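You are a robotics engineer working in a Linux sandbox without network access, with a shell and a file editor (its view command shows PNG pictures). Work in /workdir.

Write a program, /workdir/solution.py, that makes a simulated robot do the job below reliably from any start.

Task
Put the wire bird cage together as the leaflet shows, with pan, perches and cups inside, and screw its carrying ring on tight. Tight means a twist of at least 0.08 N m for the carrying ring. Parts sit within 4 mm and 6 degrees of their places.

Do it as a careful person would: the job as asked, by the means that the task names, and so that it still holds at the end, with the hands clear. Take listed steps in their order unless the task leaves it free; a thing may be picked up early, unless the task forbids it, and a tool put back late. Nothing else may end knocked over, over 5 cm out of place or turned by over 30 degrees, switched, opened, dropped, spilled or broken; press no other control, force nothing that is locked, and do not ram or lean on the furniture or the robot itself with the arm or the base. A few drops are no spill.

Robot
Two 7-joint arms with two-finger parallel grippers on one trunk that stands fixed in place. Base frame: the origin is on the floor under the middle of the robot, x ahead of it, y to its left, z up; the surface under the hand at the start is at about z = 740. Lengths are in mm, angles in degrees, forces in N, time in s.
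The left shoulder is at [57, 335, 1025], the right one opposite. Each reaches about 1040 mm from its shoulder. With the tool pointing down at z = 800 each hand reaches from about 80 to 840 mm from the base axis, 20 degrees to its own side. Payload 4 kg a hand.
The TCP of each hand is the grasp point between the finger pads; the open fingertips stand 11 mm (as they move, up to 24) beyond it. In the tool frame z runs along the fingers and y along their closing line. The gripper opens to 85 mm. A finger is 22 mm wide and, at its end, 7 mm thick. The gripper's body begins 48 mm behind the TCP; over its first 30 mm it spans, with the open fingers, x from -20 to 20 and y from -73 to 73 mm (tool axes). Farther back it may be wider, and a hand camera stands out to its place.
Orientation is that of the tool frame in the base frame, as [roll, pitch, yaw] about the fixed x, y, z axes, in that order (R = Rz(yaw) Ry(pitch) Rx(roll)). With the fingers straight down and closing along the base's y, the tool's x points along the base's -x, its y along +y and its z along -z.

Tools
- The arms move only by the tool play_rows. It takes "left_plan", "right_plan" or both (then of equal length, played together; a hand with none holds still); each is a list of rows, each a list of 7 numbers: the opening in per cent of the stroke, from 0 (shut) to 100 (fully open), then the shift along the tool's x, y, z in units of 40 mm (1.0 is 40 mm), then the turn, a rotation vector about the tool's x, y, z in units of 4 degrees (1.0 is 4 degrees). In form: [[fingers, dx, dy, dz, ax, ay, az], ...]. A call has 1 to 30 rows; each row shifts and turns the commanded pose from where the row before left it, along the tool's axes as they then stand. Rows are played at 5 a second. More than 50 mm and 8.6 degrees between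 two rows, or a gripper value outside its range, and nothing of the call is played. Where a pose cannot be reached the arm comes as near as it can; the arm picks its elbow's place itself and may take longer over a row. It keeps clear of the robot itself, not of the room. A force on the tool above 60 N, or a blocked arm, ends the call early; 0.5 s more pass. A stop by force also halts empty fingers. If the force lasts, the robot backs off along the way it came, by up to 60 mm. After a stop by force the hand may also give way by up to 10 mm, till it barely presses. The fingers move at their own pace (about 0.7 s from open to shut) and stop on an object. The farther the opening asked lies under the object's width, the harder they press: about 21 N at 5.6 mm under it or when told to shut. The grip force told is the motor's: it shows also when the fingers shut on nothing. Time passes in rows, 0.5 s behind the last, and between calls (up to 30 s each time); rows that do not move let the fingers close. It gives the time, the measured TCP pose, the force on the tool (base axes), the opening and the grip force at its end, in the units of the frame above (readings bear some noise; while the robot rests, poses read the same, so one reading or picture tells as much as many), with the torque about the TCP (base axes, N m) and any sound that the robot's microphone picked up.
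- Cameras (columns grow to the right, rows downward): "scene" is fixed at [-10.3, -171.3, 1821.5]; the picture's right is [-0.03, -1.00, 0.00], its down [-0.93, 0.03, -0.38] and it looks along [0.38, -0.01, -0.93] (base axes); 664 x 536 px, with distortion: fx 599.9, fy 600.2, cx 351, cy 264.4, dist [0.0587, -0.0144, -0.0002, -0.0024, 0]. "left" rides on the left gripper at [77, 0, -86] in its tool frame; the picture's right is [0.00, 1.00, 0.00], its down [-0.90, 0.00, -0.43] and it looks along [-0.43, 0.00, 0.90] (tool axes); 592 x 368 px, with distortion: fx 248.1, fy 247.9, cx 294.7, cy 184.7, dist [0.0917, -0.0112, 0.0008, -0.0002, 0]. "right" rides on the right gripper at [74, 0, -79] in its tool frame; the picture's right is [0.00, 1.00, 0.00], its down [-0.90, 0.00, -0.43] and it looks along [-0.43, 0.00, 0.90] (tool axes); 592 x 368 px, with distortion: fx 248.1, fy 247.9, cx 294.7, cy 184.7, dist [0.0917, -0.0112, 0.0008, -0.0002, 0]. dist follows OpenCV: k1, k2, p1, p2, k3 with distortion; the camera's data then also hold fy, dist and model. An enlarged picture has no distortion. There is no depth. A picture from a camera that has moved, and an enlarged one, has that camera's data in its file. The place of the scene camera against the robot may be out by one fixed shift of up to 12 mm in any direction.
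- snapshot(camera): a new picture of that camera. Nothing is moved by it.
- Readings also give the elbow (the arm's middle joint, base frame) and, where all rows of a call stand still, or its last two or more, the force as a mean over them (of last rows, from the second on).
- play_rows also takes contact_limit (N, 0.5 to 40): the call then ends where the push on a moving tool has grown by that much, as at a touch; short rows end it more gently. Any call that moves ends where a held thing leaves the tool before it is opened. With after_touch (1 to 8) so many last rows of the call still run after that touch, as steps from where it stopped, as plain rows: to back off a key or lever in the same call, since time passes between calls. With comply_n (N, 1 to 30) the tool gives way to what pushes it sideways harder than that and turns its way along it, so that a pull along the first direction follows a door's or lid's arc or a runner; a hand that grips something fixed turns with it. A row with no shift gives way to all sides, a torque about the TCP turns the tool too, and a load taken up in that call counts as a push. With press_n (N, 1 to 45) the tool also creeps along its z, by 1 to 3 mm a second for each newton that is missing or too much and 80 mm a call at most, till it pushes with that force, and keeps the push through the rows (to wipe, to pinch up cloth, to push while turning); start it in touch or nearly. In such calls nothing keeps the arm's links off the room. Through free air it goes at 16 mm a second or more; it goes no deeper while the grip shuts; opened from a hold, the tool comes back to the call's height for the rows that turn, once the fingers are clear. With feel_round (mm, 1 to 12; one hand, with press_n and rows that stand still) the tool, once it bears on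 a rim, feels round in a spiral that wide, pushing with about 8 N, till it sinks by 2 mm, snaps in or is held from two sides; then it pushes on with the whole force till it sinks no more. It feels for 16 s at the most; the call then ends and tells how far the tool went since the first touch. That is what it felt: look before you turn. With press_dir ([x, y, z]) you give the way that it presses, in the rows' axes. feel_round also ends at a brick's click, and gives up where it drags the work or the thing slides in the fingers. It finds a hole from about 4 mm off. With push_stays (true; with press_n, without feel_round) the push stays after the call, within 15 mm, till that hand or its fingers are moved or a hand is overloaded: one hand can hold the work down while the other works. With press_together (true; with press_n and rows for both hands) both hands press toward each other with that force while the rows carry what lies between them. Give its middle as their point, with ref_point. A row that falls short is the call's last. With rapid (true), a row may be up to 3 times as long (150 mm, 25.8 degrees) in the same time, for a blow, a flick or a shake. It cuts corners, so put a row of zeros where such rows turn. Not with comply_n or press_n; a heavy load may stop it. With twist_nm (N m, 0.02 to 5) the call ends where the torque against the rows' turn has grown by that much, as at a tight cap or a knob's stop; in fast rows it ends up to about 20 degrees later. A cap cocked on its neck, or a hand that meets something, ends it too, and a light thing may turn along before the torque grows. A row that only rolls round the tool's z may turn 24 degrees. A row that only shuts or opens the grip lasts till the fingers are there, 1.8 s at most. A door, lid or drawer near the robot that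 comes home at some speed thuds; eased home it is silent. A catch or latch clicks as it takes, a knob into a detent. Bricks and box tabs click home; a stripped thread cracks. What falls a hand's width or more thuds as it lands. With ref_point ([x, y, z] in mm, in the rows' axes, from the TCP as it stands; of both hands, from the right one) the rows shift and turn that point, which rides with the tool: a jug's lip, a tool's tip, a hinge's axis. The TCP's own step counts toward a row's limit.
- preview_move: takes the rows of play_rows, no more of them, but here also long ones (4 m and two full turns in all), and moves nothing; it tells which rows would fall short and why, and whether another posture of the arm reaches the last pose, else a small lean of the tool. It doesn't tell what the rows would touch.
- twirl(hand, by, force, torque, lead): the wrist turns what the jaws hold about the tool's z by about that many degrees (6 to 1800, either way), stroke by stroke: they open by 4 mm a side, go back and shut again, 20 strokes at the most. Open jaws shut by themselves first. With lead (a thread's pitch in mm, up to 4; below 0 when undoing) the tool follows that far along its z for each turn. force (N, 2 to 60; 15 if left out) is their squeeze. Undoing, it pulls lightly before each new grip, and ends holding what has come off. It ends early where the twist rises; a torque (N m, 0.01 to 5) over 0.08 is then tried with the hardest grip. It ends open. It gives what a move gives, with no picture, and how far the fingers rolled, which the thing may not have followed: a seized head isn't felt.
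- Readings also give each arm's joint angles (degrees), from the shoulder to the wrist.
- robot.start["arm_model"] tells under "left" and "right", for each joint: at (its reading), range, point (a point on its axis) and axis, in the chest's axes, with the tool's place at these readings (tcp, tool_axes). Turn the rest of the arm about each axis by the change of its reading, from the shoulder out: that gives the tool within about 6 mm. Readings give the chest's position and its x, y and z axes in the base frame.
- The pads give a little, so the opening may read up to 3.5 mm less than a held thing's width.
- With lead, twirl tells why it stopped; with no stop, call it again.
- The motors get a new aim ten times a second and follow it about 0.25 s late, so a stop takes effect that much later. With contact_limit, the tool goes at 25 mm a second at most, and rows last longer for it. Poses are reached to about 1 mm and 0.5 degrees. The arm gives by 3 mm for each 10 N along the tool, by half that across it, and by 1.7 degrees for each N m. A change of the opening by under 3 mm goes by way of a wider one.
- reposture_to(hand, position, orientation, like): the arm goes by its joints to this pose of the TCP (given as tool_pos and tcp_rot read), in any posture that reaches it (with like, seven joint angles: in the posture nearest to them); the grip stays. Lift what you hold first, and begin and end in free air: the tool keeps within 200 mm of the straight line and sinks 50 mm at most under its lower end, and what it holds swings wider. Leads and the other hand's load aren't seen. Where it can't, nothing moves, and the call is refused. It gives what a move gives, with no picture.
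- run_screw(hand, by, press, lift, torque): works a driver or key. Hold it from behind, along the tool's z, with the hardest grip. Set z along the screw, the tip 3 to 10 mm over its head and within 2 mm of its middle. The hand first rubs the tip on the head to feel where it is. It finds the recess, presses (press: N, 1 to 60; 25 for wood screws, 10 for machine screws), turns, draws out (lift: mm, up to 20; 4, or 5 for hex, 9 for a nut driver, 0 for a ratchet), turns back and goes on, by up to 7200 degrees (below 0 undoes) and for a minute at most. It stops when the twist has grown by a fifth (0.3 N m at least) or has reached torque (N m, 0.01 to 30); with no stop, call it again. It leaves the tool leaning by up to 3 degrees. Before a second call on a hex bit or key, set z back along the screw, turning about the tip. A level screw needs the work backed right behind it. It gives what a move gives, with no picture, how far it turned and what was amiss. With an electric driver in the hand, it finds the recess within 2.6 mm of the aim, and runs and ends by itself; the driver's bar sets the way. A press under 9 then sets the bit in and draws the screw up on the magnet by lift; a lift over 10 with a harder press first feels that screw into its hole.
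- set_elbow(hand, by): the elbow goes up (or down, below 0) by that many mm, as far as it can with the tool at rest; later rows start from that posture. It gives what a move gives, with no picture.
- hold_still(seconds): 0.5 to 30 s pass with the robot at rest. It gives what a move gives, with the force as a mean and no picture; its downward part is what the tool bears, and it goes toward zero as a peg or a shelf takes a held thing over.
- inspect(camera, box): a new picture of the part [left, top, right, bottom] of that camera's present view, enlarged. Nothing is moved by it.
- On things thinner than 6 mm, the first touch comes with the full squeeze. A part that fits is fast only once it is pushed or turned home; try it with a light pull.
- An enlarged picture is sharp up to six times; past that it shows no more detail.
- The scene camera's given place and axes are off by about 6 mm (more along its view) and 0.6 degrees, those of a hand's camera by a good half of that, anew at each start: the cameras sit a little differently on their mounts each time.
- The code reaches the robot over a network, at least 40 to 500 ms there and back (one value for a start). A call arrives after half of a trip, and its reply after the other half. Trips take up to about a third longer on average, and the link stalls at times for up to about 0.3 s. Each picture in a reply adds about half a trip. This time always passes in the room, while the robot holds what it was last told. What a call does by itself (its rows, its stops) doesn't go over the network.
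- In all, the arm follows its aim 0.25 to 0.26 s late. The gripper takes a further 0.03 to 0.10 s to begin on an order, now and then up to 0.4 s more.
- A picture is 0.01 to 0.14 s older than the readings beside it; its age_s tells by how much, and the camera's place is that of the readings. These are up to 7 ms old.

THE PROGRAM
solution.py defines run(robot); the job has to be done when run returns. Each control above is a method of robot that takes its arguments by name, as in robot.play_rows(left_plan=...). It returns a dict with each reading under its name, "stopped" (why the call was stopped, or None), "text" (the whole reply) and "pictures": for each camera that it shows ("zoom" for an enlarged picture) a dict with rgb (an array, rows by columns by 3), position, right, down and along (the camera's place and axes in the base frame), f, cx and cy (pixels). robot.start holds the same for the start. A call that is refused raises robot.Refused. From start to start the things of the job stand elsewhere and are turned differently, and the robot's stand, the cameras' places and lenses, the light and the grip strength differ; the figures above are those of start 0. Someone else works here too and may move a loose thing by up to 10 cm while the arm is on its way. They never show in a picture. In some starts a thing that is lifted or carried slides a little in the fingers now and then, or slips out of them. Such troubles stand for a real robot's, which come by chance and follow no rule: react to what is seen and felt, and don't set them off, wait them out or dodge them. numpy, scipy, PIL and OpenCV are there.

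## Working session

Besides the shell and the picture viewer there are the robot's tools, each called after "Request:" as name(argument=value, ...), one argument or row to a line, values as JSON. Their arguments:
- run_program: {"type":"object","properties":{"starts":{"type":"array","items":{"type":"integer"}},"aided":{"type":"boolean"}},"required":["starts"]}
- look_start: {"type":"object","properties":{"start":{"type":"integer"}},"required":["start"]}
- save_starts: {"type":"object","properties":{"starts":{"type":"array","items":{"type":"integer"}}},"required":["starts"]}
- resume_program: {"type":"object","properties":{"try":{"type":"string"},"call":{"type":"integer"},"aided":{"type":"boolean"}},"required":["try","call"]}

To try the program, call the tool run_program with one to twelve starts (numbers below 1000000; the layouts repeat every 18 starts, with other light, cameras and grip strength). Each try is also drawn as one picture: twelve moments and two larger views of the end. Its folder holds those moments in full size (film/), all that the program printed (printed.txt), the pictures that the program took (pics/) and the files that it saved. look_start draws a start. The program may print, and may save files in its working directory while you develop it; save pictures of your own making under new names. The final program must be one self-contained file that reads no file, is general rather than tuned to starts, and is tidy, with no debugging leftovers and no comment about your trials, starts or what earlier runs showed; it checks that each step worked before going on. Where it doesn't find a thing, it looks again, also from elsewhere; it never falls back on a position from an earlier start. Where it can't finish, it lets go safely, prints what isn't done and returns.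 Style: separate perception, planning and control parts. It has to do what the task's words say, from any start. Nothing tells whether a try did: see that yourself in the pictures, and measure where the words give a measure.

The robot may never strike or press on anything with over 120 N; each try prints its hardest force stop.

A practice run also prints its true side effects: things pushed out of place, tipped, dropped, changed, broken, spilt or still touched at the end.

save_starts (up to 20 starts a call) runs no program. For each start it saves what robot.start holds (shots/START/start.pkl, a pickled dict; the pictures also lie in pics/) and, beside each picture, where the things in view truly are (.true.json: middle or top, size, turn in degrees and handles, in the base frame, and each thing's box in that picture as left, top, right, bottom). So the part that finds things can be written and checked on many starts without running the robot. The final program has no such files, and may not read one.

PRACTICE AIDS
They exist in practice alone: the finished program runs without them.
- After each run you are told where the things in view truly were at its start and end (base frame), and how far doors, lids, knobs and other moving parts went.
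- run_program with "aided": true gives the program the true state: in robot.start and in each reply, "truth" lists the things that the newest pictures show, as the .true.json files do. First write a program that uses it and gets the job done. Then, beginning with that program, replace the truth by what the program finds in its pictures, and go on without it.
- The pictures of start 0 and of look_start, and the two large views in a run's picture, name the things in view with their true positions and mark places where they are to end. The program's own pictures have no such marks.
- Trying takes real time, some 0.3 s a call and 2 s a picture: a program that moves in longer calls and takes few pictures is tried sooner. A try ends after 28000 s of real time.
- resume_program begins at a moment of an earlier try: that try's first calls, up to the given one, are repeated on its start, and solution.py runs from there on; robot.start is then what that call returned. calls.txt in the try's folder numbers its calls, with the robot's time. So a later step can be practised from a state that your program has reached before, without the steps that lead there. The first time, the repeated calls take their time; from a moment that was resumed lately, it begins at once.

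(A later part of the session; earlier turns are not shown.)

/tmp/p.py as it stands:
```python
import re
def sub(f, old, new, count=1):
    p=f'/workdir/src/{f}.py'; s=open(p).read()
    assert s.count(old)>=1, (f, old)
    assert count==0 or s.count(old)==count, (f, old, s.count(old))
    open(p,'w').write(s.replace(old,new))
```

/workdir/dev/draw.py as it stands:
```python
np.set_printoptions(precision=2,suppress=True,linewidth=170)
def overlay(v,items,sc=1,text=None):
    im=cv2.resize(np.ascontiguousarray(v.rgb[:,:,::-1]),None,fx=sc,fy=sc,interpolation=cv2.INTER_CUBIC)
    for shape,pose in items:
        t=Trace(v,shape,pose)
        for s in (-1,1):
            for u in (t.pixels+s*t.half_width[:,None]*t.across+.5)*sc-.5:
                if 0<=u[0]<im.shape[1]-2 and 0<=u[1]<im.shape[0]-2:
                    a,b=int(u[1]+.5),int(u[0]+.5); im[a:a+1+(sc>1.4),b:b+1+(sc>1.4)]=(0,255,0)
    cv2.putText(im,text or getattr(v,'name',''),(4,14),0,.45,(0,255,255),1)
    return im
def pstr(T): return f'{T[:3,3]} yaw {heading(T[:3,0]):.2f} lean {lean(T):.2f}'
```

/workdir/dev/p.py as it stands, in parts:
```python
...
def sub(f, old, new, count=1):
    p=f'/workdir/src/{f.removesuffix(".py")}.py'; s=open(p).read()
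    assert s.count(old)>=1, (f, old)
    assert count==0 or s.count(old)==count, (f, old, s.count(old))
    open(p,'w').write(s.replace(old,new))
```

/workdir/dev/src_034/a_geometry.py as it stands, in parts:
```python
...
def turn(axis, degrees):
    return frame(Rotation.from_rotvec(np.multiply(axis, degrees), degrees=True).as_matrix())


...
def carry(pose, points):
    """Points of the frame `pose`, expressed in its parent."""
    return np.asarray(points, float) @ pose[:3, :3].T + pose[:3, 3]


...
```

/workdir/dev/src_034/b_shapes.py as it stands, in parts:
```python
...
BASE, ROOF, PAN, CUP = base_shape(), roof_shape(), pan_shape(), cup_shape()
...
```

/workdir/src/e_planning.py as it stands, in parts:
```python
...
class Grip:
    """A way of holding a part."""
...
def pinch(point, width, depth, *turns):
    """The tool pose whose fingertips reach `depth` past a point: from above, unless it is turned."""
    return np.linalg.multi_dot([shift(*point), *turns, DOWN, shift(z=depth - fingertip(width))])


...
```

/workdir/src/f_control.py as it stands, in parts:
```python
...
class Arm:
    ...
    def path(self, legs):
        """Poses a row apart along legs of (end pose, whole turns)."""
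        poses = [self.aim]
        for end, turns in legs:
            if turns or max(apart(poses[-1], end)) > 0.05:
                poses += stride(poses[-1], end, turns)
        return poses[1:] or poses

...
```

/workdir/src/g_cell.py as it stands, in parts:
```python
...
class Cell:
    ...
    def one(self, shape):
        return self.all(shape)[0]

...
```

```bash
cd /workdir && cat src/g_cell.py src/f_control.py
```

```text
# ----------------------------------------------------------------------------
# Control: both arms among the things on the table
# ----------------------------------------------------------------------------

KIT = [("leaflet", LEAFLET), ("base", BASE), ("rack", RACK), ("door wall", DOOR_WALL), ("ringed wall", RINGED_WALL),
       *[("long wall", LONG_WALL)] * 2, *[("perch", PERCH)] * 2, ("roof", ROOF), ("pan", PAN), *[("cup", CUP)] * 2,
       ("carrying ring", RING)]
SURE_FIT, GOOD_FIT, FAIR_FIT = 0.8, 0.6, 0.5     # the least of them will do where there is little leeway


class Cell:
    """The arms and what is known of the things around them."""

    def __init__(self, robot):
        self.arms = left, right = Arm(robot, "left"), Arm(robot, "right")
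        left.other, right.other = right, left
        self.table = 740.0
        self.things = [Thing(name, shape) for name, shape in KIT]
        self.base, self.rack = self.one(BASE), self.one(RACK)

    def all(self, *shapes):
        return [thing for thing in self.things if thing.shape in shapes]

    def one(self, shape):
        return self.all(shape)[0]

    def obstacles(self, but=None):
        return [(thing.pose, thing.shape) for thing in self.things if thing is not but and thing.pose is not None]

    def set_base(self, pose):
        self.base.pose = pose
        for thing in self.things:
            if thing.seat is not None:
                thing.pose = pose @ thing.seat

    def mover(self, arm, more=(), but=None, opening=None):
        return Mover(arm.reach, arm.skin(opening), self.obstacles(but) + list(more), self.table)

    def attempt(self, arm, goals, opening=None):
        """Takes a hand to the first of the goals to which there is a free way. Returns whether there was one."""
        mover = self.mover(arm, arm.other.obstacles(), opening=opening)
        for goal in (goal for goal in goals if arm.room_from_other(goal, opening) > 5):
            for turns in mover.turns(arm.pose, goal, arm.elbow - arm.reach.shoulder, arm.joints[6]):
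                legs = mover.way(arm.pose, goal, turns)
                if legs is not None and arm.can_follow(arm.path(legs)):
                    arm.follow(arm.path(legs), opening)
                    return True
        return False

    def travel(self, arm, *goals, opening=None):
        """Takes a hand to one of the goals. Where need be, the other hand makes room or the arm is unwound first."""
        idle = [] if arm.other.load else [arm.other]
        if idle and arm.room_from_other(goals[0], opening) < MARGIN:
            self.park(idle.pop())
        if arm.wound and not arm.load:
            self.park(arm)
        hindrances = [*idle, arm]
        while not self.attempt(arm, goals, opening):
            if not hindrances:
                raise NoWay(f"there is no free way for the {arm.side} hand")
            self.park(hindrances.pop(0))

    def park(self, arm):
        """Moves a hand up and out to its own side, and leaves its arm in the plain posture."""
        side, height = np.sign(arm.reach.shoulder[1]), self.table + 400
        spots = [level(ahead, side * out, height, 180) @ DOWN for ahead, out in ((480, 500), (420, 600), (520, 400))]
        parked = max(apart(arm.pose, spots[0])) < 10 or self.attempt(arm, spots)
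        raised = parked or self.attempt(arm, [shift(z=max(height - 50 - arm.pose[2, 3], 0)) @ arm.pose])
        if not raised and arm.pose[2, 3] < height - 110:
            raise NoWay(f"the {arm.side} hand cannot make room")
        if arm.wound or not parked:
            arm.unwind(spots[0])

    def back_off(self, arm):
        """Lifts a hand straight out of whatever it is in or near."""
        mover = self.mover(arm, () if arm.load else arm.other.obstacles(), arm.load)
        least = LIFT if arm.pose[2, 3] < self.table + 200 else 0
        heights = [height for height in range(least, 200, 20) if arm.reach.excess(shift(z=height) @ arm.pose).max() < 1]
        height = max(heights, key=lambda height: min(mover.room(shift(z=height) @ arm.pose), MARGIN), default=least)
        if height:
            arm.aim = arm.pose
            arm.slide(Z * height)

    def face(self, arm, target, distances, elevations, liking=lambda outward: 0, other_at=(), spots=()):
        """Takes a hand to where its camera sees `target` and the `spots`.

        `liking` prices the direction from the target to the camera; `other_at` are poses that the other hand has to stay free to take.
        """
        options = []
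        for distance, elevation, bearing in itertools.product(distances, elevations, range(0, 360, 12)):
            pose = gaze(arm.mount, target, bearing, elevation, distance)
            cost = (arm.reach.effort(pose) + liking(-(pose @ arm.mount)[:3, 2])
                    + 0.0005 * apart(arm.pose, pose)[0] + 0.003 * abs(arm.reach.roll(pose) - arm.joints[6])
                    + 0.02 * abs(elevation - elevations[0]) + 0.003 * abs(distance - distances[0]))
            if np.isfinite(cost):
                options.append((cost, pose))
        mover = self.mover(arm, [solid for pose in other_at for solid in arm.other.obstacles(pose)], opening=FULL_GAP)
        screens, points = arm.other.obstacles()[:3] if other_at else [], np.array([target, *spots])

        def serves(pose):
            eye = (pose @ arm.mount)[:3, 3]
            hidden = (shape.hides(carry(inverse(at), points), carry(inverse(at), eye)).any() for at, shape in screens)
            return mover.room(pose) > 35 and not any(hidden)

        poses = []
        for _, pose in sorted(options, key=lambda option: option[0]):
            if len(poses) < 5 and all(np.linalg.norm((pose - other)[:3, 3]) > 100 for other in poses) and serves(pose):
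                poses.append(pose)
        if not poses:
            raise NoWay(f"the {arm.side} hand has no place to look from")
        self.travel(arm, *poses, opening=FULL_GAP)

    def refine(self, arm, thing):
        """Takes a close look at a thing, which the other hand may be holding, and corrects its pose."""
        view = arm.look(carry(thing.pose, thing.shape.corners), 14)
        if thing is arm.other.load:
            stance = inverse(arm.other.held) @ thing.pose
            self.find_load(arm.other, [view], roughly(thing.shape, arm.other.held))
            thing.pose = arm.other.held @ stance
            return
        fit = locate([view], thing.shape, thing.pose, roughly(thing.shape, thing.pose), self.obstacles(thing))
        if fit.quality < GOOD_FIT:
            raise Lost(thing)
        thing.pose = fit.pose

    def sees_base(self, views, more=()):
        """Corrects the base's pose if the views show it near where it was. Returns whether they do."""
        for spread, enough in (((1.5, 1, 0.2, 0.6), FAIR_FIT), ((5, 1.5, 0.3, 2.5), GOOD_FIT)):
            fit = locate(views, BASE, self.base.pose, resting(self.base.pose, *spread),
                         [*self.obstacles(self.base), *more])
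            if fit.quality >= enough:
                self.set_base(fit.pose)
                return True
        return False

    def find_base(self, views, more=()):
        if not self.sees_base(views, more):
            raise Lost(self.base)

    def find_load(self, arm, views, play):
        """Corrects how a part lies in the hand from views that show it. It may have slid between the pads."""
        shape, others = arm.load.shape, self.obstacles(arm.load)
        fit = locate(views, shape, arm.held, play, others)
        if fit.quality < SURE_FIT:
            grips = (shift(z=15 + out) @ turn(Y, angle) @ shift(z=-15) @ arm.grip for out in (0, 6) for angle in (0, -12, 12))
            slid = max((locate(views, shape, arm.pose @ grip, leeway((3, 0.7, 3, 1, 5, 1), inverse(grip)), others)
                        for grip in grips), key=lambda fit: fit.quality)
            fit = slid if slid.quality > fit.quality + 0.08 else fit
        if fit.quality < GOOD_FIT:
            raise Trouble(f"the {arm.load.name} in the {arm.side} hand cannot be made out")
        arm.grip = inverse(arm.pose) @ fit.pose


# ----------------------------------------------------------------------------
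# Control: looking for things
# ----------------------------------------------------------------------------

TABLE_AREA, BACKGROUND = ((200, -800), (850, 500)), ((620, -500), (1000, 400))
STATIONS = [("left", 420, 280, 0), ("left", 570, 240, 33), ("right", 420, -140, 0), ("right", 550, -140, 33),
            ("right", 550, -560, 33), ("right", 420, -560, 0)]


class Scout:
    """Finds things with the cameras on the hands."""

    def __init__(self, cell):
        self.cell, self.surveyed = cell, False

    def heights(self):
        """Things rest on the table, on a board or on the base."""
        return self.cell.table - 3, self.cell.table + FLOOR_Z

    def known(self, thing):
        """What else is in the pictures; the cage's parts go with the base."""
        return [(other.pose, other.shape) for other in self.cell.things if other is not thing and other.pose is not None
                and not (thing is self.cell.base and other.seat is not None)]

    def sweep(self):
        """Views of the whole table from above."""
        views = []
        for side, ahead, across, pitch in STATIONS:
            arm = next(arm for arm in self.cell.arms if arm.side == side)
            if arm.load is None:
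                station = shift(ahead, across, self.cell.table + 350) @ turn(Y, -pitch) @ turn(Z, 180) @ DOWN
                self.cell.travel(arm, station, opening=FULL_GAP)
                views.append(arm.look())
        return views

    def study(self, groups, distance, facing=None):
        """For each group of points, close views from two sides, both askew to the direction `facing` if it is given."""
        middle, views = np.vstack(groups).mean(0), [[] for _ in groups]
        arms = sorted((arm for arm in self.cell.arms if arm.load is None),
                      key=lambda arm: np.linalg.norm(middle - arm.reach.shoulder))

        def liking(outward):
            askew = 0 if facing is None else (abs(wrapped(heading(outward) - facing, 180)) / 40 - 1) ** 2
            return askew + sum(max(32 - angle_between(outward, view.eye - middle), 0) / 8 for view in views[0])

        for arm in np.repeat(arms, 2):
            if len(views[0]) < 2:
                with contextlib.suppress(NoWay):
                    self.cell.face(arm, middle, (distance, distance + 60, distance + 140), (58, 50, 66), liking)
                    for seen, points in zip(views, groups):
                        seen.append(arm.look(points, 25))
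        if not views[0]:
            raise NoWay("no hand has a place to look from")
        return views

    def accept(self, thing, fit):
        if fit.quality >= GOOD_FIT:
            thing.pose = fit.pose
            if thing is self.cell.base:
                turned = thing.last is not None and fit.pose[:3, 0] @ thing.last[:3, 0] < 0
                self.cell.set_base(fit.pose @ turn(Z, 180 * turned))
        return thing.pose is not None

    def examine(self, thing, guess):
        """Looks closely whether a thing is near a guess."""
        shape, known = thing.shape, self.known(thing)
        facing = heading(guess[:3, 1]) if shape.fittings and lean(guess) < 45 else None
        views = self.study([carry(guess, shape.corners)], 240 + shape.radius, facing)[0]
        middle = carry(guess, shape.middle)[:2]
        guesses = spot(views, shape, (middle - 25, middle + 25), self.heights(), known, 4)
        return self.accept(thing, recognise(views, shape, [guess, *guesses], known))

    def search(self, thing, views, area, tries):
        """Examines the likeliest places in the views, one after the other."""
        ruled_out = []
        for _ in range(tries):
            guess = spot(views, thing.shape, area, self.heights(), self.known(thing) + ruled_out)[0]
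            if self.examine(thing, guess):
                return True
            ruled_out.append((guess, thing.shape))
        return False

    def find(self, thing):
        """Looks for a thing where it last was, then round about and then all over the table."""
        for arm in self.cell.arms:
            if arm.load:
                self.cell.park(arm)
        if thing.last is not None:
            middle = np.array([*carry(thing.last, thing.shape.middle)[:2], self.cell.table])
            around = middle + 170 * np.array([X, Y, -X, -Y])
            views = self.study([around], 400)[0]
            fit = recognise(views, thing.shape, [thing.last], self.known(thing))
            if fit.quality >= GOOD_FIT and self.examine(thing, fit.pose):
                return
            if self.search(thing, views, (around.min(0)[:2], around.max(0)[:2]), 2):
                return
        if not self.search(thing, self.sweep(), TABLE_AREA, 4):
            raise Trouble(f"the {thing.name} cannot be found")

    def take_stock(self):
        """Looks which of the walls and perches are in their places in the rack."""
        cell = self.cell
        parts = cell.all(DOOR_WALL, RINGED_WALL, LONG_WALL, PERCH)
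        for part, place in zip(parts, RACK_PLACES):
            part.pose = cell.rack.pose @ place
        groups = [carry(part.pose, part.shape.corners) for part in parts]
        for part, views in zip(parts, self.study(groups, 400, heading(cell.rack.pose[:3, 1]))):
            part.leave()
            self.accept(part, recognise(views, part.shape, [part.last], self.known(part)))

    def survey(self):
        """Finds the things on the table, the large ones first. What is missed here is looked for when it is needed."""
        cell, views = self.cell, self.sweep()
        for thing in cell.things:
            thing.pose = None
        for thing in cell.all(LEAFLET, BASE, RACK, ROOF, PAN):
            known, area = self.known(thing), BACKGROUND if thing.shape is LEAFLET else TABLE_AREA
            guess = spot(views, thing.shape, area, self.heights(), known)[0]
            fit = recognise(views, thing.shape, [guess], known)
            if thing.shape is LEAFLET:
                thing.pose = guess
            elif not self.accept(thing, fit) and not self.search(thing, views, area, 2):
                self.find(thing)
            if thing is cell.base:
                cell.table = thing.pose[2, 3]
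            if thing is cell.rack:
                self.take_stock()
        for thing in cell.things:
            if thing.pose is None and thing.shape is not PERCH:
                self.search(thing, views, TABLE_AREA, 3)
        self.surveyed = True
# ----------------------------------------------------------------------------
# Control: moving an arm, and looking through its camera
# ----------------------------------------------------------------------------

STIFF = 30.0    # rows that would give way only at this force run straighter than plain ones
PLAIN_POSTURE = [-20, 20, 0, 75, 0, 85, 0]


class Trouble(Exception):
    """A step did not go as planned."""


class NoWay(Trouble):
    """A hand cannot get to where it is wanted."""


class Lost(Trouble):
    """A thing is not where it was thought to be."""

    def __init__(self, thing, how="is not where it was"):
        super().__init__(f"the {thing.name} {how}")
        thing.leave()


@dataclass(eq=False)
class Thing:
    """`pose` is None while the thing is carried or lost; `seat` is its frame in the base's once it is fitted."""
    name: str
    shape: Shape
    pose: np.ndarray = None
    seat: np.ndarray = None
    last: np.ndarray = None

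    def leave(self):
        """Keeps the pose only as the last one known."""
        if self.pose is not None:
            self.last, self.pose = self.pose, None


def camera_frame(picture):
    return frame(np.c_[picture["right"], picture["down"], picture["along"]], picture["position"])


class Arm:
    """One arm with its gripper and camera. `load` is the held thing and `grip` its pose in the tool frame."""

    def __init__(self, robot, side):
        start = robot.start
        self.robot, self.side, self.other = robot, side, None
        self.reach = Reach(start["arm_model"][side], frame(np.array(start["chest axes"]).T, start["chest position"]))
        self.read(start)
        self.lens = start["pictures"][side]
        stated = inverse(self.pose) @ camera_frame(self.lens)
        self.mount = frame(Rotation.from_matrix(stated[:3, :3]).as_matrix(), stated[:3, 3])
        self.aim, self.opening, self.clear_opening = self.pose, FULL_GAP, 0.0
        self.load, self.grip, self.load_width = None, SAME, 0.0

    @property
    def held(self):
        """The pose of the load."""
        return self.pose @ self.grip

    def read(self, reply):
        def reading(name):
            return np.array(reply[f"{self.side}_{name}"], float)
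        axes = Rotation.from_euler("xyz", reading("tcp_rot"), degrees=True).as_matrix()
        self.pose, self.elbow = frame(axes, reading("tool_pos")), reading("elbow")
        self.force, self.moment, self.gap = reading("wrist_force"), reading("moment"), float(reading("finger_gap"))
        self.joints = reading("joint angles")

    def call(self, control, **arguments):
        try:
            reply = getattr(self.robot, control)(**arguments)
        except self.robot.Refused as refusal:
            raise Trouble(f"{control} was refused: {refusal}") from refusal
        for arm in (self, self.other):
            if f"{arm.side}_tool_pos" in reply:
                arm.read(reply)
        return reply

    def rows(self, poses):
        steps = (to_twist(inverse(a) @ b) / [40, 40, 40, 4, 4, 4] for a, b in zip([self.aim, *poses], poses))
        return [[100 * self.opening / FULL_GAP, *map(float, step)] for step in steps]

    def play(self, poses, opening=None, **options):
        """Moves through poses, one a row. Returns why the arm stopped early, or None."""
        self.opening = self.opening if opening is None else float(np.clip(opening, 0, FULL_GAP))
        rows, stopped = self.rows(poses), None
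        while rows and not stopped:
            stopped = self.call("play_rows", **{f"{self.side}_plan": rows[:30]}, **options)["stopped"]
            rows = rows[30:]
        distance, angle = apart(self.pose, poses[-1])
        self.aim = self.pose if stopped or distance > 4 or angle > 1.5 else poses[-1]
        for arm in (self, self.other):
            arm.mind_load(stopped or "")
        return stopped

    def mind_load(self, stopped):
        if self.load and (self.gap < 0.4 * self.load_width or f"{self.side} hand): the held thing left" in stopped):
            part, self.load = self.load, None
            part.pose = self.held
            raise Lost(part, "has slipped out of the fingers")

    def grasp(self, part, width):
        """Shuts the fingers on a part of that width."""
        self.fingers(0)
        if abs(self.gap - width) > np.clip(0.15 * width, 1.5, 3.6):
            raise Lost(part, "is not between the fingers")
        self.load, self.grip, self.load_width = part, inverse(self.pose) @ part.pose, self.gap
        part.leave()

    def release(self, opening):
        self.load = None
        self.fingers(opening)

    def path(self, legs):
        """Poses a row apart along legs of (end pose, whole turns)."""
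        poses = [self.aim]
        for end, turns in legs:
            if turns or max(apart(poses[-1], end)) > 0.05:
                poses += stride(poses[-1], end, turns)
        return poses[1:] or poses

    def can_follow(self, path):
        """Whether the joints allow a path from the arm's present posture."""
        rows = self.rows(path[::-1][::1 + len(path) // 30][::-1])
        return "short" not in self.call("preview_move", **{f"{self.side}_plan": rows})["text"]

    def follow(self, path, opening=None):
        """Moves along a path through free air, and raises the elbow where it has sunk on the way."""
        stopped = self.play(path, opening)
        distance, angle = apart(self.pose, path[-1])
        if stopped or distance > 12 or angle > 5:
            raise Trouble(f"the {self.side} hand ended {distance:.0f} mm and {angle:.0f} degrees short: {stopped}")
        sag = self.reach.joints(self.pose)[0][2] - self.elbow[2]
        if sag > 32:
            self.call("set_elbow", hand=self.side, by=float(sag - 14))

    @property
    def wound(self):
        """Whether the shoulder or the wrist has flipped over, which leaves its joints little range."""
        return abs(self.joints[2]) > 100 or self.joints[5] < 0

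    def unwind(self, pose):
        """Goes by the joints to a pose in the arm's plain posture."""
        angles = Rotation.from_matrix(pose[:3, :3]).as_euler("xyz", degrees=True)
        self.call("reposture_to", hand=self.side, position=pose[:3, 3].tolist(), orientation=angles.tolist(),
                  like=PLAIN_POSTURE)
        self.aim = self.pose
        self.mind_load("")

    def nudge(self, goal, points, tolerance):
        """Brings points of the tool frame over their places at `goal`, as near as the arm's finest steps allow."""
        unhindered = np.linalg.norm(self.force)
        for attempt in range(8):
            errors = carry(goal, points) - carry(self.pose, points)
            turned = apart(self.pose, goal)[1] > 0.8 or abs(errors - errors.mean(0))[:, :2].max() > 0.45
            aside = np.linalg.norm(errors[:, :2], axis=1).max()
            if not turned and aside < tolerance + 0.05 * attempt and abs(errors[:, 2].mean()) < 1:
                break
            self.aim = self.pose
            self.play(stride(self.pose, goal if turned else shift(*errors.mean(0)) @ self.pose), comply_n=STIFF)
            if np.linalg.norm(self.force) > unhindered + 6:
                raise Trouble(f"the {self.side} hand has met something")

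    def slide(self, way, opening=None):
        """Moves straight by `way` at a moderate pace."""
        stopped = self.play(stride(self.aim, shift(*way) @ self.aim, step=25), opening, comply_n=STIFF)
        if stopped:
            raise Trouble(f"the {self.side} hand was stopped: {stopped}")

    def feel(self, way, force):
        """Moves straight by `way` until the push has grown by `force`. Returns whether it touched."""
        shares = np.linspace(0, 1, 2 + int(np.linalg.norm(way) / 6))[1:]
        poses = between(self.aim, shift(*way) @ self.aim, shares)
        return self.play(poses, comply_n=STIFF, contact_limit=force) is not None

    def press(self, force, poses, **options):
        """Pushes straight down with `force` while going through poses."""
        downward = [float(part) for part in -self.pose[2, :3]]
        stopped = self.play(poses, press_n=force, press_dir=downward, **options)
        self.aim = self.pose
        return stopped

    def fingers(self, opening):
        self.play([self.aim], opening)

    def weigh(self):
        """The downward pull on the tool."""
        self.call("hold_still", seconds=4)
        return -self.force[2]

    def window(self, points, margin):
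        """The box of the camera's picture that holds the points, enlarged six times at most."""
        local = carry(inverse(self.pose @ self.mount), points)
        flat = np.clip(local[:, :2] / np.maximum(local[:, 2:], 20), -1.5, 1.5)
        squared, (k1, k2) = (flat ** 2).sum(1, keepdims=True), self.lens["dist"][:2]
        pixels = flat * (1 + k1 * squared + k2 * squared ** 2) * self.lens["f"] + (self.lens["cx"], self.lens["cy"])
        border = margin * self.lens["f"] / max(local[:, 2].mean(), 20)
        size = np.array(self.lens["rgb"].shape[1::-1])
        low, high = np.clip(pixels.min(0) - border, 0, size), np.clip(pixels.max(0) + border, 0, size)
        half = size / 2 * np.clip(((high - low) / size).max(), 1 / 6, 1)
        middle = np.clip((low + high) / 2, half, size - half)
        return [int(round(edge)) for edge in (*(middle - half), *(middle + half))]

    def look(self, points=None, margin=10):
        """An enlarged view of the points, or the camera's whole view."""
        window = [0, 0, *self.lens["rgb"].shape[1::-1]] if points is None else self.window(points, margin)
        picture = self.call("inspect", camera=self.side, box=window)["pictures"]["zoom"]
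        hands = [(arm.pose, hand_shape(round(arm.gap))) for arm in (self, self.other)]
        return View(picture, self.pose @ self.mount, hands)

    def calibrate(self):
        """Finds how the camera sits on the hand from its view of the open fingers."""
        view = self.look(carry(self.pose, PADS.corners), 5)
        view.screens = []
        play = leeway((2, 2, 2, 0.35, 0.35, 0.35), self.mount)
        for offset in sorted(itertools.product((0, -5, 5), (1, -3, 5), (2, -4, 7, 12)), key=np.linalg.norm):
            fit = locate([view], PADS, self.pose @ shift(*offset), play)
            if fit.quality > 0.85:
                self.mount = inverse(fit.pose) @ view.pose
                return True
        return False

    def skin(self, opening=None):
        """The outer points of the hand and its load, in the tool frame."""
        hand = hand_shape(round(self.gap if opening is None else opening)).skin
        return hand if self.load is None else np.vstack([hand, carry(self.grip, self.load.shape.skin)])

    def obstacles(self, pose=None):
        """The hand and its links, and then its load, as the other arm has to avoid them."""
        pose = self.pose if pose is None else pose
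        elbow, wrist = self.reach.joints(pose, self.elbow - self.reach.shoulder)
        held = [] if self.load is None else [(pose @ self.grip, self.load.shape)]
        return [(pose, hand_shape(round(self.gap))), limb(elbow, wrist), limb(self.reach.shoulder, elbow), *held]

    def room_from_other(self, pose, opening=None):
        return Mover(self.reach, self.skin(opening), self.other.obstacles(), -np.inf).room(pose)
```

```bash
cd /workdir && python3 - <<'PYEOF'
import sys
sys.path.insert(0,'/workdir/dev')
from p import sub
sub('h_choosing', '''        cell, pan = self.cell, self.cell.one(PAN)
        if aloft:''', '''        cell = self.cell
        if aloft:''')
sub('h_choosing', '''carry(pan.last, [(-50, 0, 0), (0, 0, 0), (50, 0, 0)])''', '''carry(cell.spare, [(-50, 0, 0), (0, 0, 0), (50, 0, 0)])''')
sub('g_cell', '''    """The arms and what is known of the things around them."""''', '''    """The arms and what is known of the things around them. `spare` is the place that the pan leaves free."""''')
sub('g_cell', '''        self.table = 740.0
''', '''        self.table, self.spare = 740.0, None
''')
sub('g_cell', '''        self.surveyed = True
''', '''        cell.spare, self.surveyed = cell.one(PAN).pose, True
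''')
sub('e_planning', '''    holds += [Grip(pinch((0, 0, 80), span, 6.5, turn(X, side), turn(Z, yaw)), span, span + 5, 1, aloft=True)
              for side in (-90, 90) for yaw in (-90, 90)]''', '''    holds += [Grip(pinch((0, 0, 80), span, depth, turn(X, side), turn(Z, yaw)), span, span + 5, price, aloft=True)
              for depth, price in ((6.5, 1), (1.3, 2.5)) for side in (-90, 90) for yaw in (-90, 90)]''')
PYEOF
cat dev/p.py; cat dev/build.sh; cat dev/x_ringed.py; cat dev/w.py; grep -n "pan.last\|\.last" dev/t3.py dev/mock*.py dev/t6.py | head
```

```text
import re
def sub(f, old, new, count=1):
    p=f'/workdir/src/{f.removesuffix(".py")}.py'; s=open(p).read()
    assert s.count(old)>=1, (f, old)
    assert count==0 or s.count(old)==count, (f, old, s.count(old))
    open(p,'w').write(s.replace(old,new))
#!/bin/bash
# no args: the final program; with args: + dev hooks + given files
cd /workdir
if [ $# -eq 0 ]; then cat src/[a-z]_*.py > solution.py
else cat src/[a-z]_*.py dev/draw.py dev/hooks.py "$@" > solution.py; fi
python3 -c "
import ast;ast.parse(open('solution.py').read())" && python3 -m pyflakes solution.py 2>/dev/null; wc -l solution.py
def _assemble(self):
    cell = self.cell
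    for arm in cell.arms: arm.calibrate()
    self.persist(self.scout.survey, lambda: self.scout.surveyed)
    self.step(wall_recipe(LONG_WALL, (0, 2)))
    self.step(wall_recipe(RINGED_WALL, (1, 3)))
Job.assemble = _assemble
import traceback
_print, _run = print, run
def print(*a): _print(*a); log("!!", *a)
def say(*a): log("##", *a)
def _wrap(cls, name, after=None):
    inner = getattr(cls, name)
    def outer(self, *a, **k):
        log(f">> {name}", *[x.name if isinstance(x, Thing) else "" for x in a], f"cpu {time.process_time():.0f}")
        r = inner(self, *a, **k)
        if after: after(self, r, *a)
        return r
    setattr(cls, name, outer)
def _plan(self, p, *a):
    g = p.recipe.grips.index(p.grip) if p.grip in p.recipe.grips else "H%d" % p.recipe.holds.index(p.grip)
    log(f"## plan {p.part.name} {p.arm.side} grip {g} cost {p.cost:.2f} from {pstr(p.part.pose)} to {pstr(p.seat if p.seat is not None else p.stage)}")
def _stock(self, r, *a):
    for t in self.cell.things: log("## thing", t.name, None if t.pose is None else pstr(t.pose))
def _checked(self, r, *a):
    log("## DONE call", _count["call"], "t", self.cell.arms[0].robot.last["time_s"], f"real {time.time() - _t0:.0f}")
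_wrap(Planner, "choose", _plan); _wrap(Scout, "survey", _stock); _wrap(Job, "check", _checked)
_wrap(Arm, "calibrate", lambda self, r: log("## calibrated", r))
for c, n in ((Scout, "examine"), (Scout, "find"), (Scout, "search"), (Scout, "take_stock"), (Job, "recover"), (Job, "hand_over"), (Job, "stand_down"), (Handler, "pick"),
             (Handler, "set_in"), (Handler, "put_down"), (Handler, "lower"), (RingHandler, "set_in")): _wrap(c, n)
_t0 = time.time()
def run(robot):
    try: _run(Spy(robot))
    except Exception:
        log("!!", traceback.format_exc()); _print("CRASH", traceback.format_exc()[-300:])
dev/t3.py:22:def _find(self,thing): thing.pose=thing.last; out.append('[find]')
dev/t6.py:22:def _find(self,thing): thing.pose=thing.last; out.append('[find]')
```

```bash
cd /workdir && cat src/b_shapes.py
```

```text
# ----------------------------------------------------------------------------
# Perception: the shapes of the kit's parts and of the hand
# ----------------------------------------------------------------------------

class Shape:
    """A rigid thing as the camera sees it: edges, wires, boxes and a body of revolution about z.

    `lines` are rows of two ends and a wire radius (0 for a plain edge); `boxes` and the
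    `profile` of (radius, height) pairs are opaque; `bulk` are the boxes that a hand must avoid;
    `vague` are more lines, which help to spot the thing but not to measure it; a wall's
    `fittings` are the shape of the wires that tell its kind and its sides apart.
    """

    def __init__(self, lines=(), boxes=(), profile=(), bulk=None, vague=(), fittings=None):
        self.fittings = fittings
        self.lines, self.vague = (np.array(rows, float).reshape(-1, 7) for rows in (lines, vague))
        self.boxes = np.array(boxes, float).reshape(-1, 2, 3)
        self.profile = np.array(profile, float).reshape(-1, 2)
        ends = np.vstack([self.lines[:, :3] - self.lines[:, 6:], self.lines[:, 3:6] + self.lines[:, 6:],
                          self.boxes.reshape(-1, 3), np.reshape([] if bulk is None else bulk, (-1, 3)),
                          *(np.c_[side * self.profile[:, [0, 0]], self.profile[:, 1]] for side in (-1, 1))])
        self.low, self.high = ends.min(0), ends.max(0)
        self.middle, self.radius = (self.low + self.high) / 2, np.linalg.norm(self.high - self.low) / 2
        self.corners = np.array(list(itertools.product(*zip(self.low, self.high))))
        self.bulk = np.array([(self.low, self.high)] if bulk is None else bulk, float)

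    @cached_property
    def skin(self):
        """Points all over the faces of the bulk."""
        points = []
        for low, high in self.bulk:
            grid = np.stack(np.meshgrid(*(np.linspace(a, b, 2 + int((b - a) // 16)) for a, b in zip(low, high))), -1)
            points.append(grid[((grid == low) | (grid == high)).any(-1)])
        return np.vstack(points)

    def distance(self, points):
        """How far the nearest of the points is from the bulk (negative inside)."""
        beyond = np.maximum(self.bulk[:, 0, None] - points, points - self.bulk[:, 1, None])
        return (np.linalg.norm(np.maximum(beyond, 0), axis=-1) + np.minimum(beyond.max(-1), 0)).min()

    def flanks(self, eye):
        """The straight sides of the body of revolution, as seen from `eye`."""
        lines = []
        for (r0, z0), (r1, z1) in zip(self.profile, self.profile[1:]):
            if z1 - z0 < 4:
                continue
            cosine = (r0 + (r1 - r0) * (eye[2] - z0) / (z1 - z0)) / max(np.hypot(*eye[:2]), 1e-6)
            if abs(cosine) < 1:
                for angle in np.arctan2(eye[1], eye[0]) + np.array([-1, 1]) * np.arccos(cosine):
                    c, s = np.cos(angle), np.sin(angle)
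                    lines.append((r0 * c, r0 * s, z0, r1 * c, r1 * s, z1, 0))
        return np.array(lines).reshape(-1, 7)

    def outline(self, eye, spacing, roughly=False):
        """Points, directions and wire radii along all lines that `eye` can see."""
        vague = self.vague if roughly else self.vague[:0]
        lines = np.vstack([vague, self.lines, self.flanks(eye)])
        spans = lines[:, 3:6] - lines[:, :3]
        ends = np.cumsum(np.linalg.norm(spans, axis=1))
        walked = np.arange(spacing / 2, ends[-1], spacing)
        index = np.searchsorted(ends, walked)
        tangents = unit(spans)[index]
        points = lines[index, 3:6] - tangents * (ends[index] - walked)[:, None]
        seen = (index < len(vague)) | ~self.hides(points, eye)
        return points[seen], tangents[seen], lines[index, 6][seen]

    def hides(self, points, eye):
        """Which points have an opaque part of this shape between them and `eye`."""
        way = eye - points
        way = np.where(abs(way) < 1e-9, 1e-9, way)
        hidden = np.zeros(len(points), bool)
        for low, high in self.boxes:
            first, second = (low + 0.1 - points) / way, (high - 0.1 - points) / way
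            enter, leave = np.minimum(first, second).max(1), np.maximum(first, second).min(1)
            hidden |= (leave > np.maximum(enter, 0)) & (enter < 1)
        if len(self.profile):
            radii, heights = self.profile.T
            size = max(np.ptp(heights), radii.max())
            nearest = np.maximum(((np.array([0, 0, heights.mean()]) - points) * unit(way)).sum(1) - 1.2 * size, 0)
            steps = nearest[:, None] + np.r_[0.5, 1, np.linspace(2, 2.4 * size, 16)]
            probes = points[:, None] + unit(way)[:, None] * steps[..., None]
            wall = np.interp(probes[..., 2], heights, radii)
            between = (probes[..., 2] > heights[0] + 0.1) & (probes[..., 2] < heights[-1] - 0.1)
            hidden |= (between & (np.hypot(probes[..., 0], probes[..., 1]) < wall - 0.15)).any(1)
        return hidden


def chain(points, radius=0.0):
    return [(*a, *b, radius) for a, b in zip(points, points[1:])]


def loop(points, radius=0.0):
    return chain([*points, points[0]], radius)


def arc(radius, first, last, steps, pose=SAME):
    angles = np.radians(np.linspace(first, last, steps + 1))
    return list(carry(pose, np.c_[np.cos(angles), np.sin(angles), 0 * angles] * radius))


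def circle(radius, pose=SAME, wire=0.0):
    return chain(arc(radius, 0, 360, 36, pose), wire)


def box(xs, ys, zs):
    return tuple(zip(sorted(xs), sorted(ys), sorted(zs)))


def centred(half_x, half_y, zs):
    return box((-half_x, half_x), (-half_y, half_y), zs)


def lid(of_box, wire=0.0):
    """The four upper edges of a box."""
    (x0, y0, _), (x1, y1, z) = of_box
    return loop([(x0, y0, z), (x1, y0, z), (x1, y1, z), (x0, y1, z)], wire)


# The base's frame: origin under its middle, x along its length.
FLOOR_Z = 14.0
POST_TOP = 156.0
WALL_AT = (100.0, 70.0)

# A wall's frame: origin in the middle of its lower edge, x along it, y toward the inside of the cage.
WALL_HEIGHT, WIRE, BAR, BAR_PITCH = 140.0, 1.5, 0.8, 13.32
HOOK_X, HOOK_Y, PERCH_Z = 40.0, 7.8, 91.0
HOLDER_X, HOLDER_Y, HOLDER_Z = 30.0, 22.7, 100.0

CUP_RADIUS, CUP_STEP, CUP_HEIGHT = 18.5, 16.0, 32.0
NUT_RADIUS, NUT_HEIGHT, LOOP_Z = 12.0, 12.0, 31.0
HUB_RADIUS, HUB_TOP, STUD_TOP = 12.5, 76.0, 85.0
PAN_HALF, PAN_HEIGHT = (90.3, 60.2), 18.0
BOARD_TOP = 9.0


def base_shape():
    """The plate with four posts; each post has a slot toward either neighbour."""
    plate = centred(117.1, 87.1, (0, FLOOR_Z - 0.9))
    lines, boxes, bulk = lid(plate), [plate], [plate]
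    inner, bottom, slot, outer = -7.9, -3.45, 2.12, 7.9
    section = np.array([(outer, outer), (inner, outer), (inner, slot), (bottom, slot), (bottom, -slot),
                        (inner, -slot), (inner, inner), (-slot, inner), (-slot, bottom), (slot, bottom),
                        (slot, inner), (outer, inner)])
    blocks = np.array([(bottom, outer, bottom, outer), (inner, bottom, slot, outer), (slot, outer, inner, bottom),
                       (inner, -slot, inner, -slot), (inner, outer, inner, outer)])
    for sides in itertools.product((-1, 1), repeat=2):
        corners = (section + WALL_AT) * sides
        lines += loop([(x, y, POST_TOP) for x, y in corners])
        lines += [(x, y, FLOOR_Z + 20, x, y, POST_TOP - 2, 0) for x, y in corners[[0, 1, 2, 5, 6, 7, 10, 11]]]
        *pieces, post = (box((block[:2] + WALL_AT[0]) * sides[0], (block[2:] + WALL_AT[1]) * sides[1],
                             (FLOOR_Z, POST_TOP)) for block in blocks)
        boxes += pieces
        bulk.append(post)
    return Shape(lines, boxes, bulk=bulk)


def wall_shape(half_width, fittings):
    """A wire frame with upright bars, two rails and the wires of its fittings."""
    end, top, bars = half_width - WIRE, WALL_HEIGHT - WIRE, int(half_width / 14)
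    lines = loop([(-end, 0, WIRE), (end, 0, WIRE), (end, 0, top), (-end, 0, top)], WIRE)
    lines += [(x, 0, 4, x, 0, top - 3, BAR) for x in BAR_PITCH * np.arange(-bars, bars + 1)]
    lines += [(3 - end, 0, z, end - 3, 0, z, 1.05) for z in (30, 100)]
    extra = Shape(fittings)
    return Shape(lines + fittings, bulk=[centred(half_width, WIRE, (0, WALL_HEIGHT)), (extra.low, extra.high)],
                 fittings=extra)


def hook_wires():
    bend = [(-9.5, 0, 11), *arc(6.8, 180, 360, 6, turn(X, 90)), (9.5, 0, 11)]
    return [line for x in (-HOOK_X, HOOK_X) for line in chain(list(carry(shift(x, HOOK_Y, PERCH_Z + 1), bend)), 1.0)]


def holder_wires():
    return [line for x in (-HOLDER_X, HOLDER_X) for line in circle(17, shift(x, HOLDER_Y, HOLDER_Z), 1.0)]


def door_wires():
    return loop([(33.4, 0, 30), *arc(33.4, 0, 180, 12, shift(z=79.8) @ turn(X, 90)), (-33.4, 0, 30)], 1.9)


def roof_shape():
    """A frame with a dome of wires that meet under the hub."""
    rim = 9.7
    outer, inner = centred(110.9, 80.9, (0, rim)), centred(96.8, 66.8, (0, rim))
    lines = lid(outer) + lid(inner) + lid(centred(110.9, 80.9, (0, 0))) + lid(centred(73.8, 51.7, (0, 42.1)), 0.9)
    lines += circle(HUB_RADIUS, shift(z=HUB_TOP)) + circle(17, shift(z=57.8))
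    dome = [(99, 69, 31), (88, 61, 43), (74, 52, 51), (52, 36, 58), (13, 13, STUD_TOP)]
    boxes = [box((-110.9, 110.9), (side * 66.8, side * 80.9), (0, rim)) for side in (-1, 1)]
    boxes += [box((side * 96.8, side * 110.9), (-80.9, 80.9), (0, rim)) for side in (-1, 1)]
    return Shape(lines, boxes, [(17, 54), (17, 57.8), (HUB_RADIUS, 57.8), (HUB_RADIUS, HUB_TOP)],
                 [outer] + [centred(x, y, (0, z)) for x, y, z in dome])


def pan_shape():
    corner = 6.0
    rim = [point for k, sides in enumerate([(1, 1), (-1, 1), (-1, -1), (1, -1)]) for point in
           arc(corner, 90 * k, 90 * k + 90, 3, shift(*np.multiply(np.subtract(PAN_HALF, corner), sides), PAN_HEIGHT))]
    x, y = np.subtract(PAN_HALF, 1)
    floor, upright = centred(x, y, (0, 1)), (0, PAN_HEIGHT)
    sides = [solid for side in (-1, 1) for solid in (box((-x, x), (side * y, side * (y + 1)), upright),
                                                     box((side * x, side * (x + 1)), (-y, y), upright))]
    return Shape(loop(rim), [floor, *sides], bulk=[floor, *sides], vague=lid(floor))


def cup_shape():
    lines = circle(10.8) + circle(CUP_RADIUS, shift(z=CUP_STEP))
    lines += circle(CUP_RADIUS, shift(z=CUP_HEIGHT)) + circle(16.1, shift(z=CUP_HEIGHT))
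    return Shape(lines, profile=[(10.8, 0), (14.7, 8), (14.7, CUP_STEP), (CUP_RADIUS, CUP_STEP),
                                 (CUP_RADIUS, CUP_HEIGHT)])


def ring_shape():
    """A knurled nut under a loop that stands in its x-z plane."""
    lines = circle(NUT_RADIUS) + circle(NUT_RADIUS, shift(z=NUT_HEIGHT))
    lines += circle(16, shift(z=LOOP_Z) @ turn(X, 90), 2.2)
    return Shape(lines, profile=[(NUT_RADIUS, 0), (NUT_RADIUS, NUT_HEIGHT), (5, 15)])


def perch_shape():
    """A rod along z, with its origin in the middle."""
    return Shape(circle(5, shift(z=-67)) + circle(5, shift(z=67)), profile=[(5, -67), (5, 67)])


RACK_SLOTS = (-115.0, -40.0, 55.4, 125.5)
RACK_MIDDLE = -35.0
RACK_PERCHES = (72.0, 115.0)
LYING = turn(X, 90)
RACK_PLACES = [*(shift(RACK_MIDDLE, y, BOARD_TOP) @ turn(X, -5) for y in RACK_SLOTS),
               *(shift(x, -80, 24) @ LYING for x in RACK_PERCHES)]


def rack_shape():
    """The board with a pair of rails for each wall and two cradles for each perch."""
    board = centred(140, 165, (0, BOARD_TOP))
    rails = [box((RACK_MIDDLE - 55, RACK_MIDDLE + 55), (y + 2.45 * side, y + 11 * side), (BOARD_TOP, 31))
             for y in RACK_SLOTS for side in (-1, 1)]
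    cradles = [box((x - 10, x + 10), (y - 5, y + 5), (BOARD_TOP, 26)) for x in RACK_PERCHES for y in (-35, -125)]
    return Shape([line for solid in [board] + rails for line in lid(solid)], [board] + rails,
                 bulk=[board] + rails + cradles)


def leaflet_shape():
    """A sheet that leans back on its stand, with the lines between its pictures."""
    half, sheet = 210.0, shift(0, -96.5, 2) @ turn(X, 63.1)
    strokes = [[(-half, 191), (-half, 0), (half, 0), (half, 191)], [(-half, 101), (half, 101)],
               [(-half, 191), (half, 191)], [(0, 0), (0, 191)], *([(x, 101), (x, 191)] for x in (-99.5, 99.5))]
    lines = [line for stroke in strokes for line in chain(list(carry(sheet, [(x, y, 0) for x, y in stroke])))]
    steps = carry(sheet, np.outer(np.linspace(0, 295, 7), Y))
    return Shape(lines, bulk=[box((-half, half), (y, 96), (0, z)) for y, z in zip(steps[:, 1], steps[1:, 2])])


BASE, ROOF, PAN, CUP = base_shape(), roof_shape(), pan_shape(), cup_shape()
RING, PERCH, RACK, LEAFLET = ring_shape(), perch_shape(), rack_shape(), leaflet_shape()
LONG_WALL = wall_shape(95.85, hook_wires())
RINGED_WALL = wall_shape(65.85, holder_wires())
DOOR_WALL = wall_shape(65.85, door_wires())

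FULL_GAP = 85.0


def fingertip(gap):
    """How far the fingertips stand beyond the TCP at an opening."""
    return np.sqrt(57.5 ** 2 - (gap / 2 - 5.7) ** 2) - 33.1


def pads_shape():
    """The edges of the open finger pads that the hand's own camera sees, in the tool frame."""
    tip, root, lines = 8.7, -28.7, []
    for side in (-1, 1):
        face, seam, back = side * 42.55, side * 44.03, side * 49.07
        lines += [(8, face, tip, -8, face, tip, 0), (-10.92, face, tip - 3, -10.92, face, root + 4, 0)]
        lines += [(10.92, y, tip - 5, 10.92, y, root + 2, 0) for y in (seam, back)]
        lines += [(10.92, seam, z, 10.92, back, z, 0) for z in (tip - 3.43, root)]
    return Shape(lines)


PADS = pads_shape()


@lru_cache(maxsize=None)
def hand_shape(gap):
    """The gripper, its camera and the wrist, in the tool frame."""
    half, tip = gap / 2, fingertip(gap)
    solids = [centred(40, 44, (-135, -80)), box((-58, -30), (-16, 16), (-135, -74)), centred(48, 48, (-355, -125))]
    knuckle, crank = np.array([half + 32, tip - 48]), np.array([max(half + 32, 65), -61 - 0.28 * gap])
    links = np.linspace(knuckle, crank, 4)
    for side in (-1, 1):
        solids += [box((-11, 11), (side * half, side * (half + 7)), (tip - 40, tip)),
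                   box((-7, 7), (side * (half + 7), side * (half + 13)), (tip - 42, tip - 9)),
                   box((-19, 19), (side * half, side * (half + 18)), (tip - 58, tip - 40)),
                   box((-19, 19), (side * max(half - 22, 0), side * (half + 18)), (-98, tip - 56))]
        solids += [box((-11, 11), (side * half, side * out), (-98, front + 2))
                   for out, front in zip(links[1:, 0], links[:-1, 1])]
    camera = [box((60, 102), (-15, 15), (-112, -72)), box((30, 92), (-47, 47), (-175, -108))]
    return Shape(boxes=solids, bulk=solids + camera)
```

```bash
cd /workdir && cat dev/t3.py && cat dev/all3.sh
```

```text
import mock; from mock import *
import lib, traceback
lib.locate=locate; lib.say=lib.log=log
Arm.calibrate=lambda self: True
def _grasp(self, part, width, _g=Arm.grasp):
    self.robot.width=width; _g(self, part, width)
Arm.grasp=_grasp
def _feel(self, way, force, _f=Arm.feel):
    if force==2.5: _f(self, way*28/40, force); return True
    return _f(self, way, force)
Arm.feel=_feel
def _half(self, _h=RingHandler.half_turn):
    self.n=getattr(self,'n',0)+1; _h(self); return self.n>2
RingHandler.half_turn=_half
def _take(self,tasks,_t=Job.take):
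    t0=time.time(); _t(self,tasks); p=self.handler.plan
    out.append(f"{p.part.name.split()[0][:4]}:{p.arm.side[0]}{p.recipe.grips.index(p.grip) if p.grip in p.recipe.grips else 'H%d'%p.recipe.holds.index(p.grip)}/{p.cost:.1f}")
Job.take=_take
def _ho(self,_h=Job.hand_over):
    _h(self); p=self.handler.plan; out.append(f"->{p.arm.side[0]}{p.recipe.grips.index(p.grip) if p.grip in p.recipe.grips else -p.recipe.holds.index(p.grip)}/{p.cost:.1f}")
Job.hand_over=_ho
def _find(self,thing): thing.pose=thing.last; out.append('[find]')
Scout.find=_find
lib.print=lambda *a: out.append('['+' '.join(map(str,a))+']')
for n in map(int,sys.argv[1:]) if len(sys.argv)>1 else range(18):
    t0=time.time(); r=Mock(n); out=[]
    def _survey(self):
        seed(self.cell,truth(n)); self.surveyed=True
        for t in self.cell.things:
            if t.pose is None: t.pose={LEAFLET:level(800,-150,740,-90),RING:level(420,-720,740,30)}[t.shape]
    Scout.survey=_survey
    try: run(r)
    except Exception: traceback.print_exc()
    print(n,' '.join(out),f't={r.t:.0f} calls={r.calls} cpu={time.time()-t0:.0f}',flush=True)
cd /workdir/dev; S=${1:-t3.py}
export OMP_NUM_THREADS=1 OPENBLAS_NUM_THREADS=1
(timeout 570 python3 $S 0 1 2 3 4 5 6 7 8 > /tmp/a.txt 2>&1 &  timeout 570 python3 $S 9 10 11 12 13 14 15 16 17 > /tmp/b.txt 2>&1; wait); cat /tmp/a.txt /tmp/b.txt
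```

```bash
cd /workdir && sed -i 's/seed(self.cell,truth(n)); self.surveyed=True/seed(self.cell,truth(n)); self.surveyed=True; self.cell.spare=self.cell.one(PAN).pose/' dev/t3.py && grep -n "surveyed" dev/t6.py; sed -i 's/self.surveyed=True/self.surveyed=True; self.cell.spare=self.cell.one(PAN).pose/' dev/t6.py
cat > dev/x_nofit.py <<'PYEOF'
_wall_recipe = wall_recipe
def wall_recipe(shape, quarters):
    r = _wall_recipe(shape, quarters); r.holds = r.holds[:12]
    return r
PYEOF
head -20 dev/lib.py; cd dev; export OMP_NUM_THREADS=1 OPENBLAS_NUM_THREADS=1
sed 's/^lib.print=.*/&\nexec(open("x_nofit.py").read(), vars(lib))/' t3.py > t3n.py
(timeout 300 python3 t3.py 2 11 > /tmp/a.txt 2>&1 & timeout 300 python3 t3n.py 2 > /tmp/b.txt 2>&1; wait); cat /tmp/a.txt /tmp/b.txt
```

```text
34:        seed(cell,truth(n)); self.surveyed=True
import sys,pickle,glob,time,os,json
for f in sorted(glob.glob('/workdir/src/[a-z]_*.py')): exec(compile(open(f).read(),f,'exec'))
exec(open('/workdir/dev/draw.py').read())
def sheet(ims,cols=3,out='a',scale=1):
    H=max(i.shape[0] for i in ims);W=max(i.shape[1] for i in ims)
    ims=[cv2.copyMakeBorder(i,0,H-i.shape[0],0,W-i.shape[1],0) for i in ims]
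    while len(ims)%cols: ims.append(np.zeros_like(ims[0]))
    im=np.vstack([np.hstack(ims[i:i+cols]) for i in range(0,len(ims),cols)])
    if scale!=1: im=cv2.resize(im,None,fx=scale,fy=scale,interpolation=cv2.INTER_AREA)
    cv2.imwrite(f'/workdir/view/{out}.png',im)
NOM=frame(Rotation.from_rotvec([-19.98,-20.0,88.37],degrees=True).as_matrix(),[76.8,0,-86.1])
def oldv(run,pats,cam,mount=NOM):
    out=[]
    for p in pats:
        for f in sorted(glob.glob(f'/workdir/runs/{run}/{p}*.pkl')):
            d=pickle.load(open(f,'rb')); p_,R=d['tool'][cam]; T=frame(R,p_)
            v=View(d,T@mount,[(T,hand_shape(85))]); v.name=os.path.basename(f)[:-4]; v.tool=T; out.append(v)
    return out
def load_view(run,name):
    d=pickle.load(open(glob.glob(f'/workdir/runs/{run}*/views/{name}.pkl')[0],'rb'))
/workdir/src/f_control.py:90: UserWarning: Gimbal lock detected. Setting third angle to zero since it is not possible to uniquely determine all angles.
  stopped = self.call("play_rows", **{f"{self.side}_plan": rows[:30]}, **options)["stopped"]
2 pan:r0/1.2 long:l4/0.4 long:l1/0.9 door:l0/0.4 ring:lH12/3.5 ->r4/0.9 perc:r0/1.4 perc:r0/1.4 cup:r0/0.0 cup:l0/0.4 roof:r0/0.1 carr:r0/0.4 t=439 calls=303 cpu=29
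11 pan:r1/1.0 long:l0/0.7 long:lH2/1.2 ->r4/0.5 door:r1/0.8 ring:l5/0.9 perc:r0/1.5 perc:r0/1.5 cup:r0/0.0 cup:r0/0.4 roof:r1/0.2 carr:rH3/3.3 ->l-6/1.0 carr:r0/0.1 t=510 calls=334 cpu=41
/workdir/src/f_control.py:90: UserWarning: Gimbal lock detected. Setting third angle to zero since it is not possible to uniquely determine all angles.
  stopped = self.call("play_rows", **{f"{self.side}_plan": rows[:30]}, **options)["stopped"]
2 pan:r0/1.2 long:l4/0.4 long:l1/0.9 door:l0/0.4 ring:lH8/6.3 ->r4/0.2 perc:r0/1.4 perc:r0/1.4 cup:r0/0.0 cup:l0/0.4 roof:r0/0.1 carr:r0/0.4 t=439 calls=306 cpu=25
```

```bash
cd /workdir && cp -r src dev/src_036 && dev/build.sh dev/x_nofit.py dev/w.py && timeout 550 python3 dev/smoke.py 1 | tail -5
```

```text
2303 solution.py
smoke ended 350 calls 506 s
```

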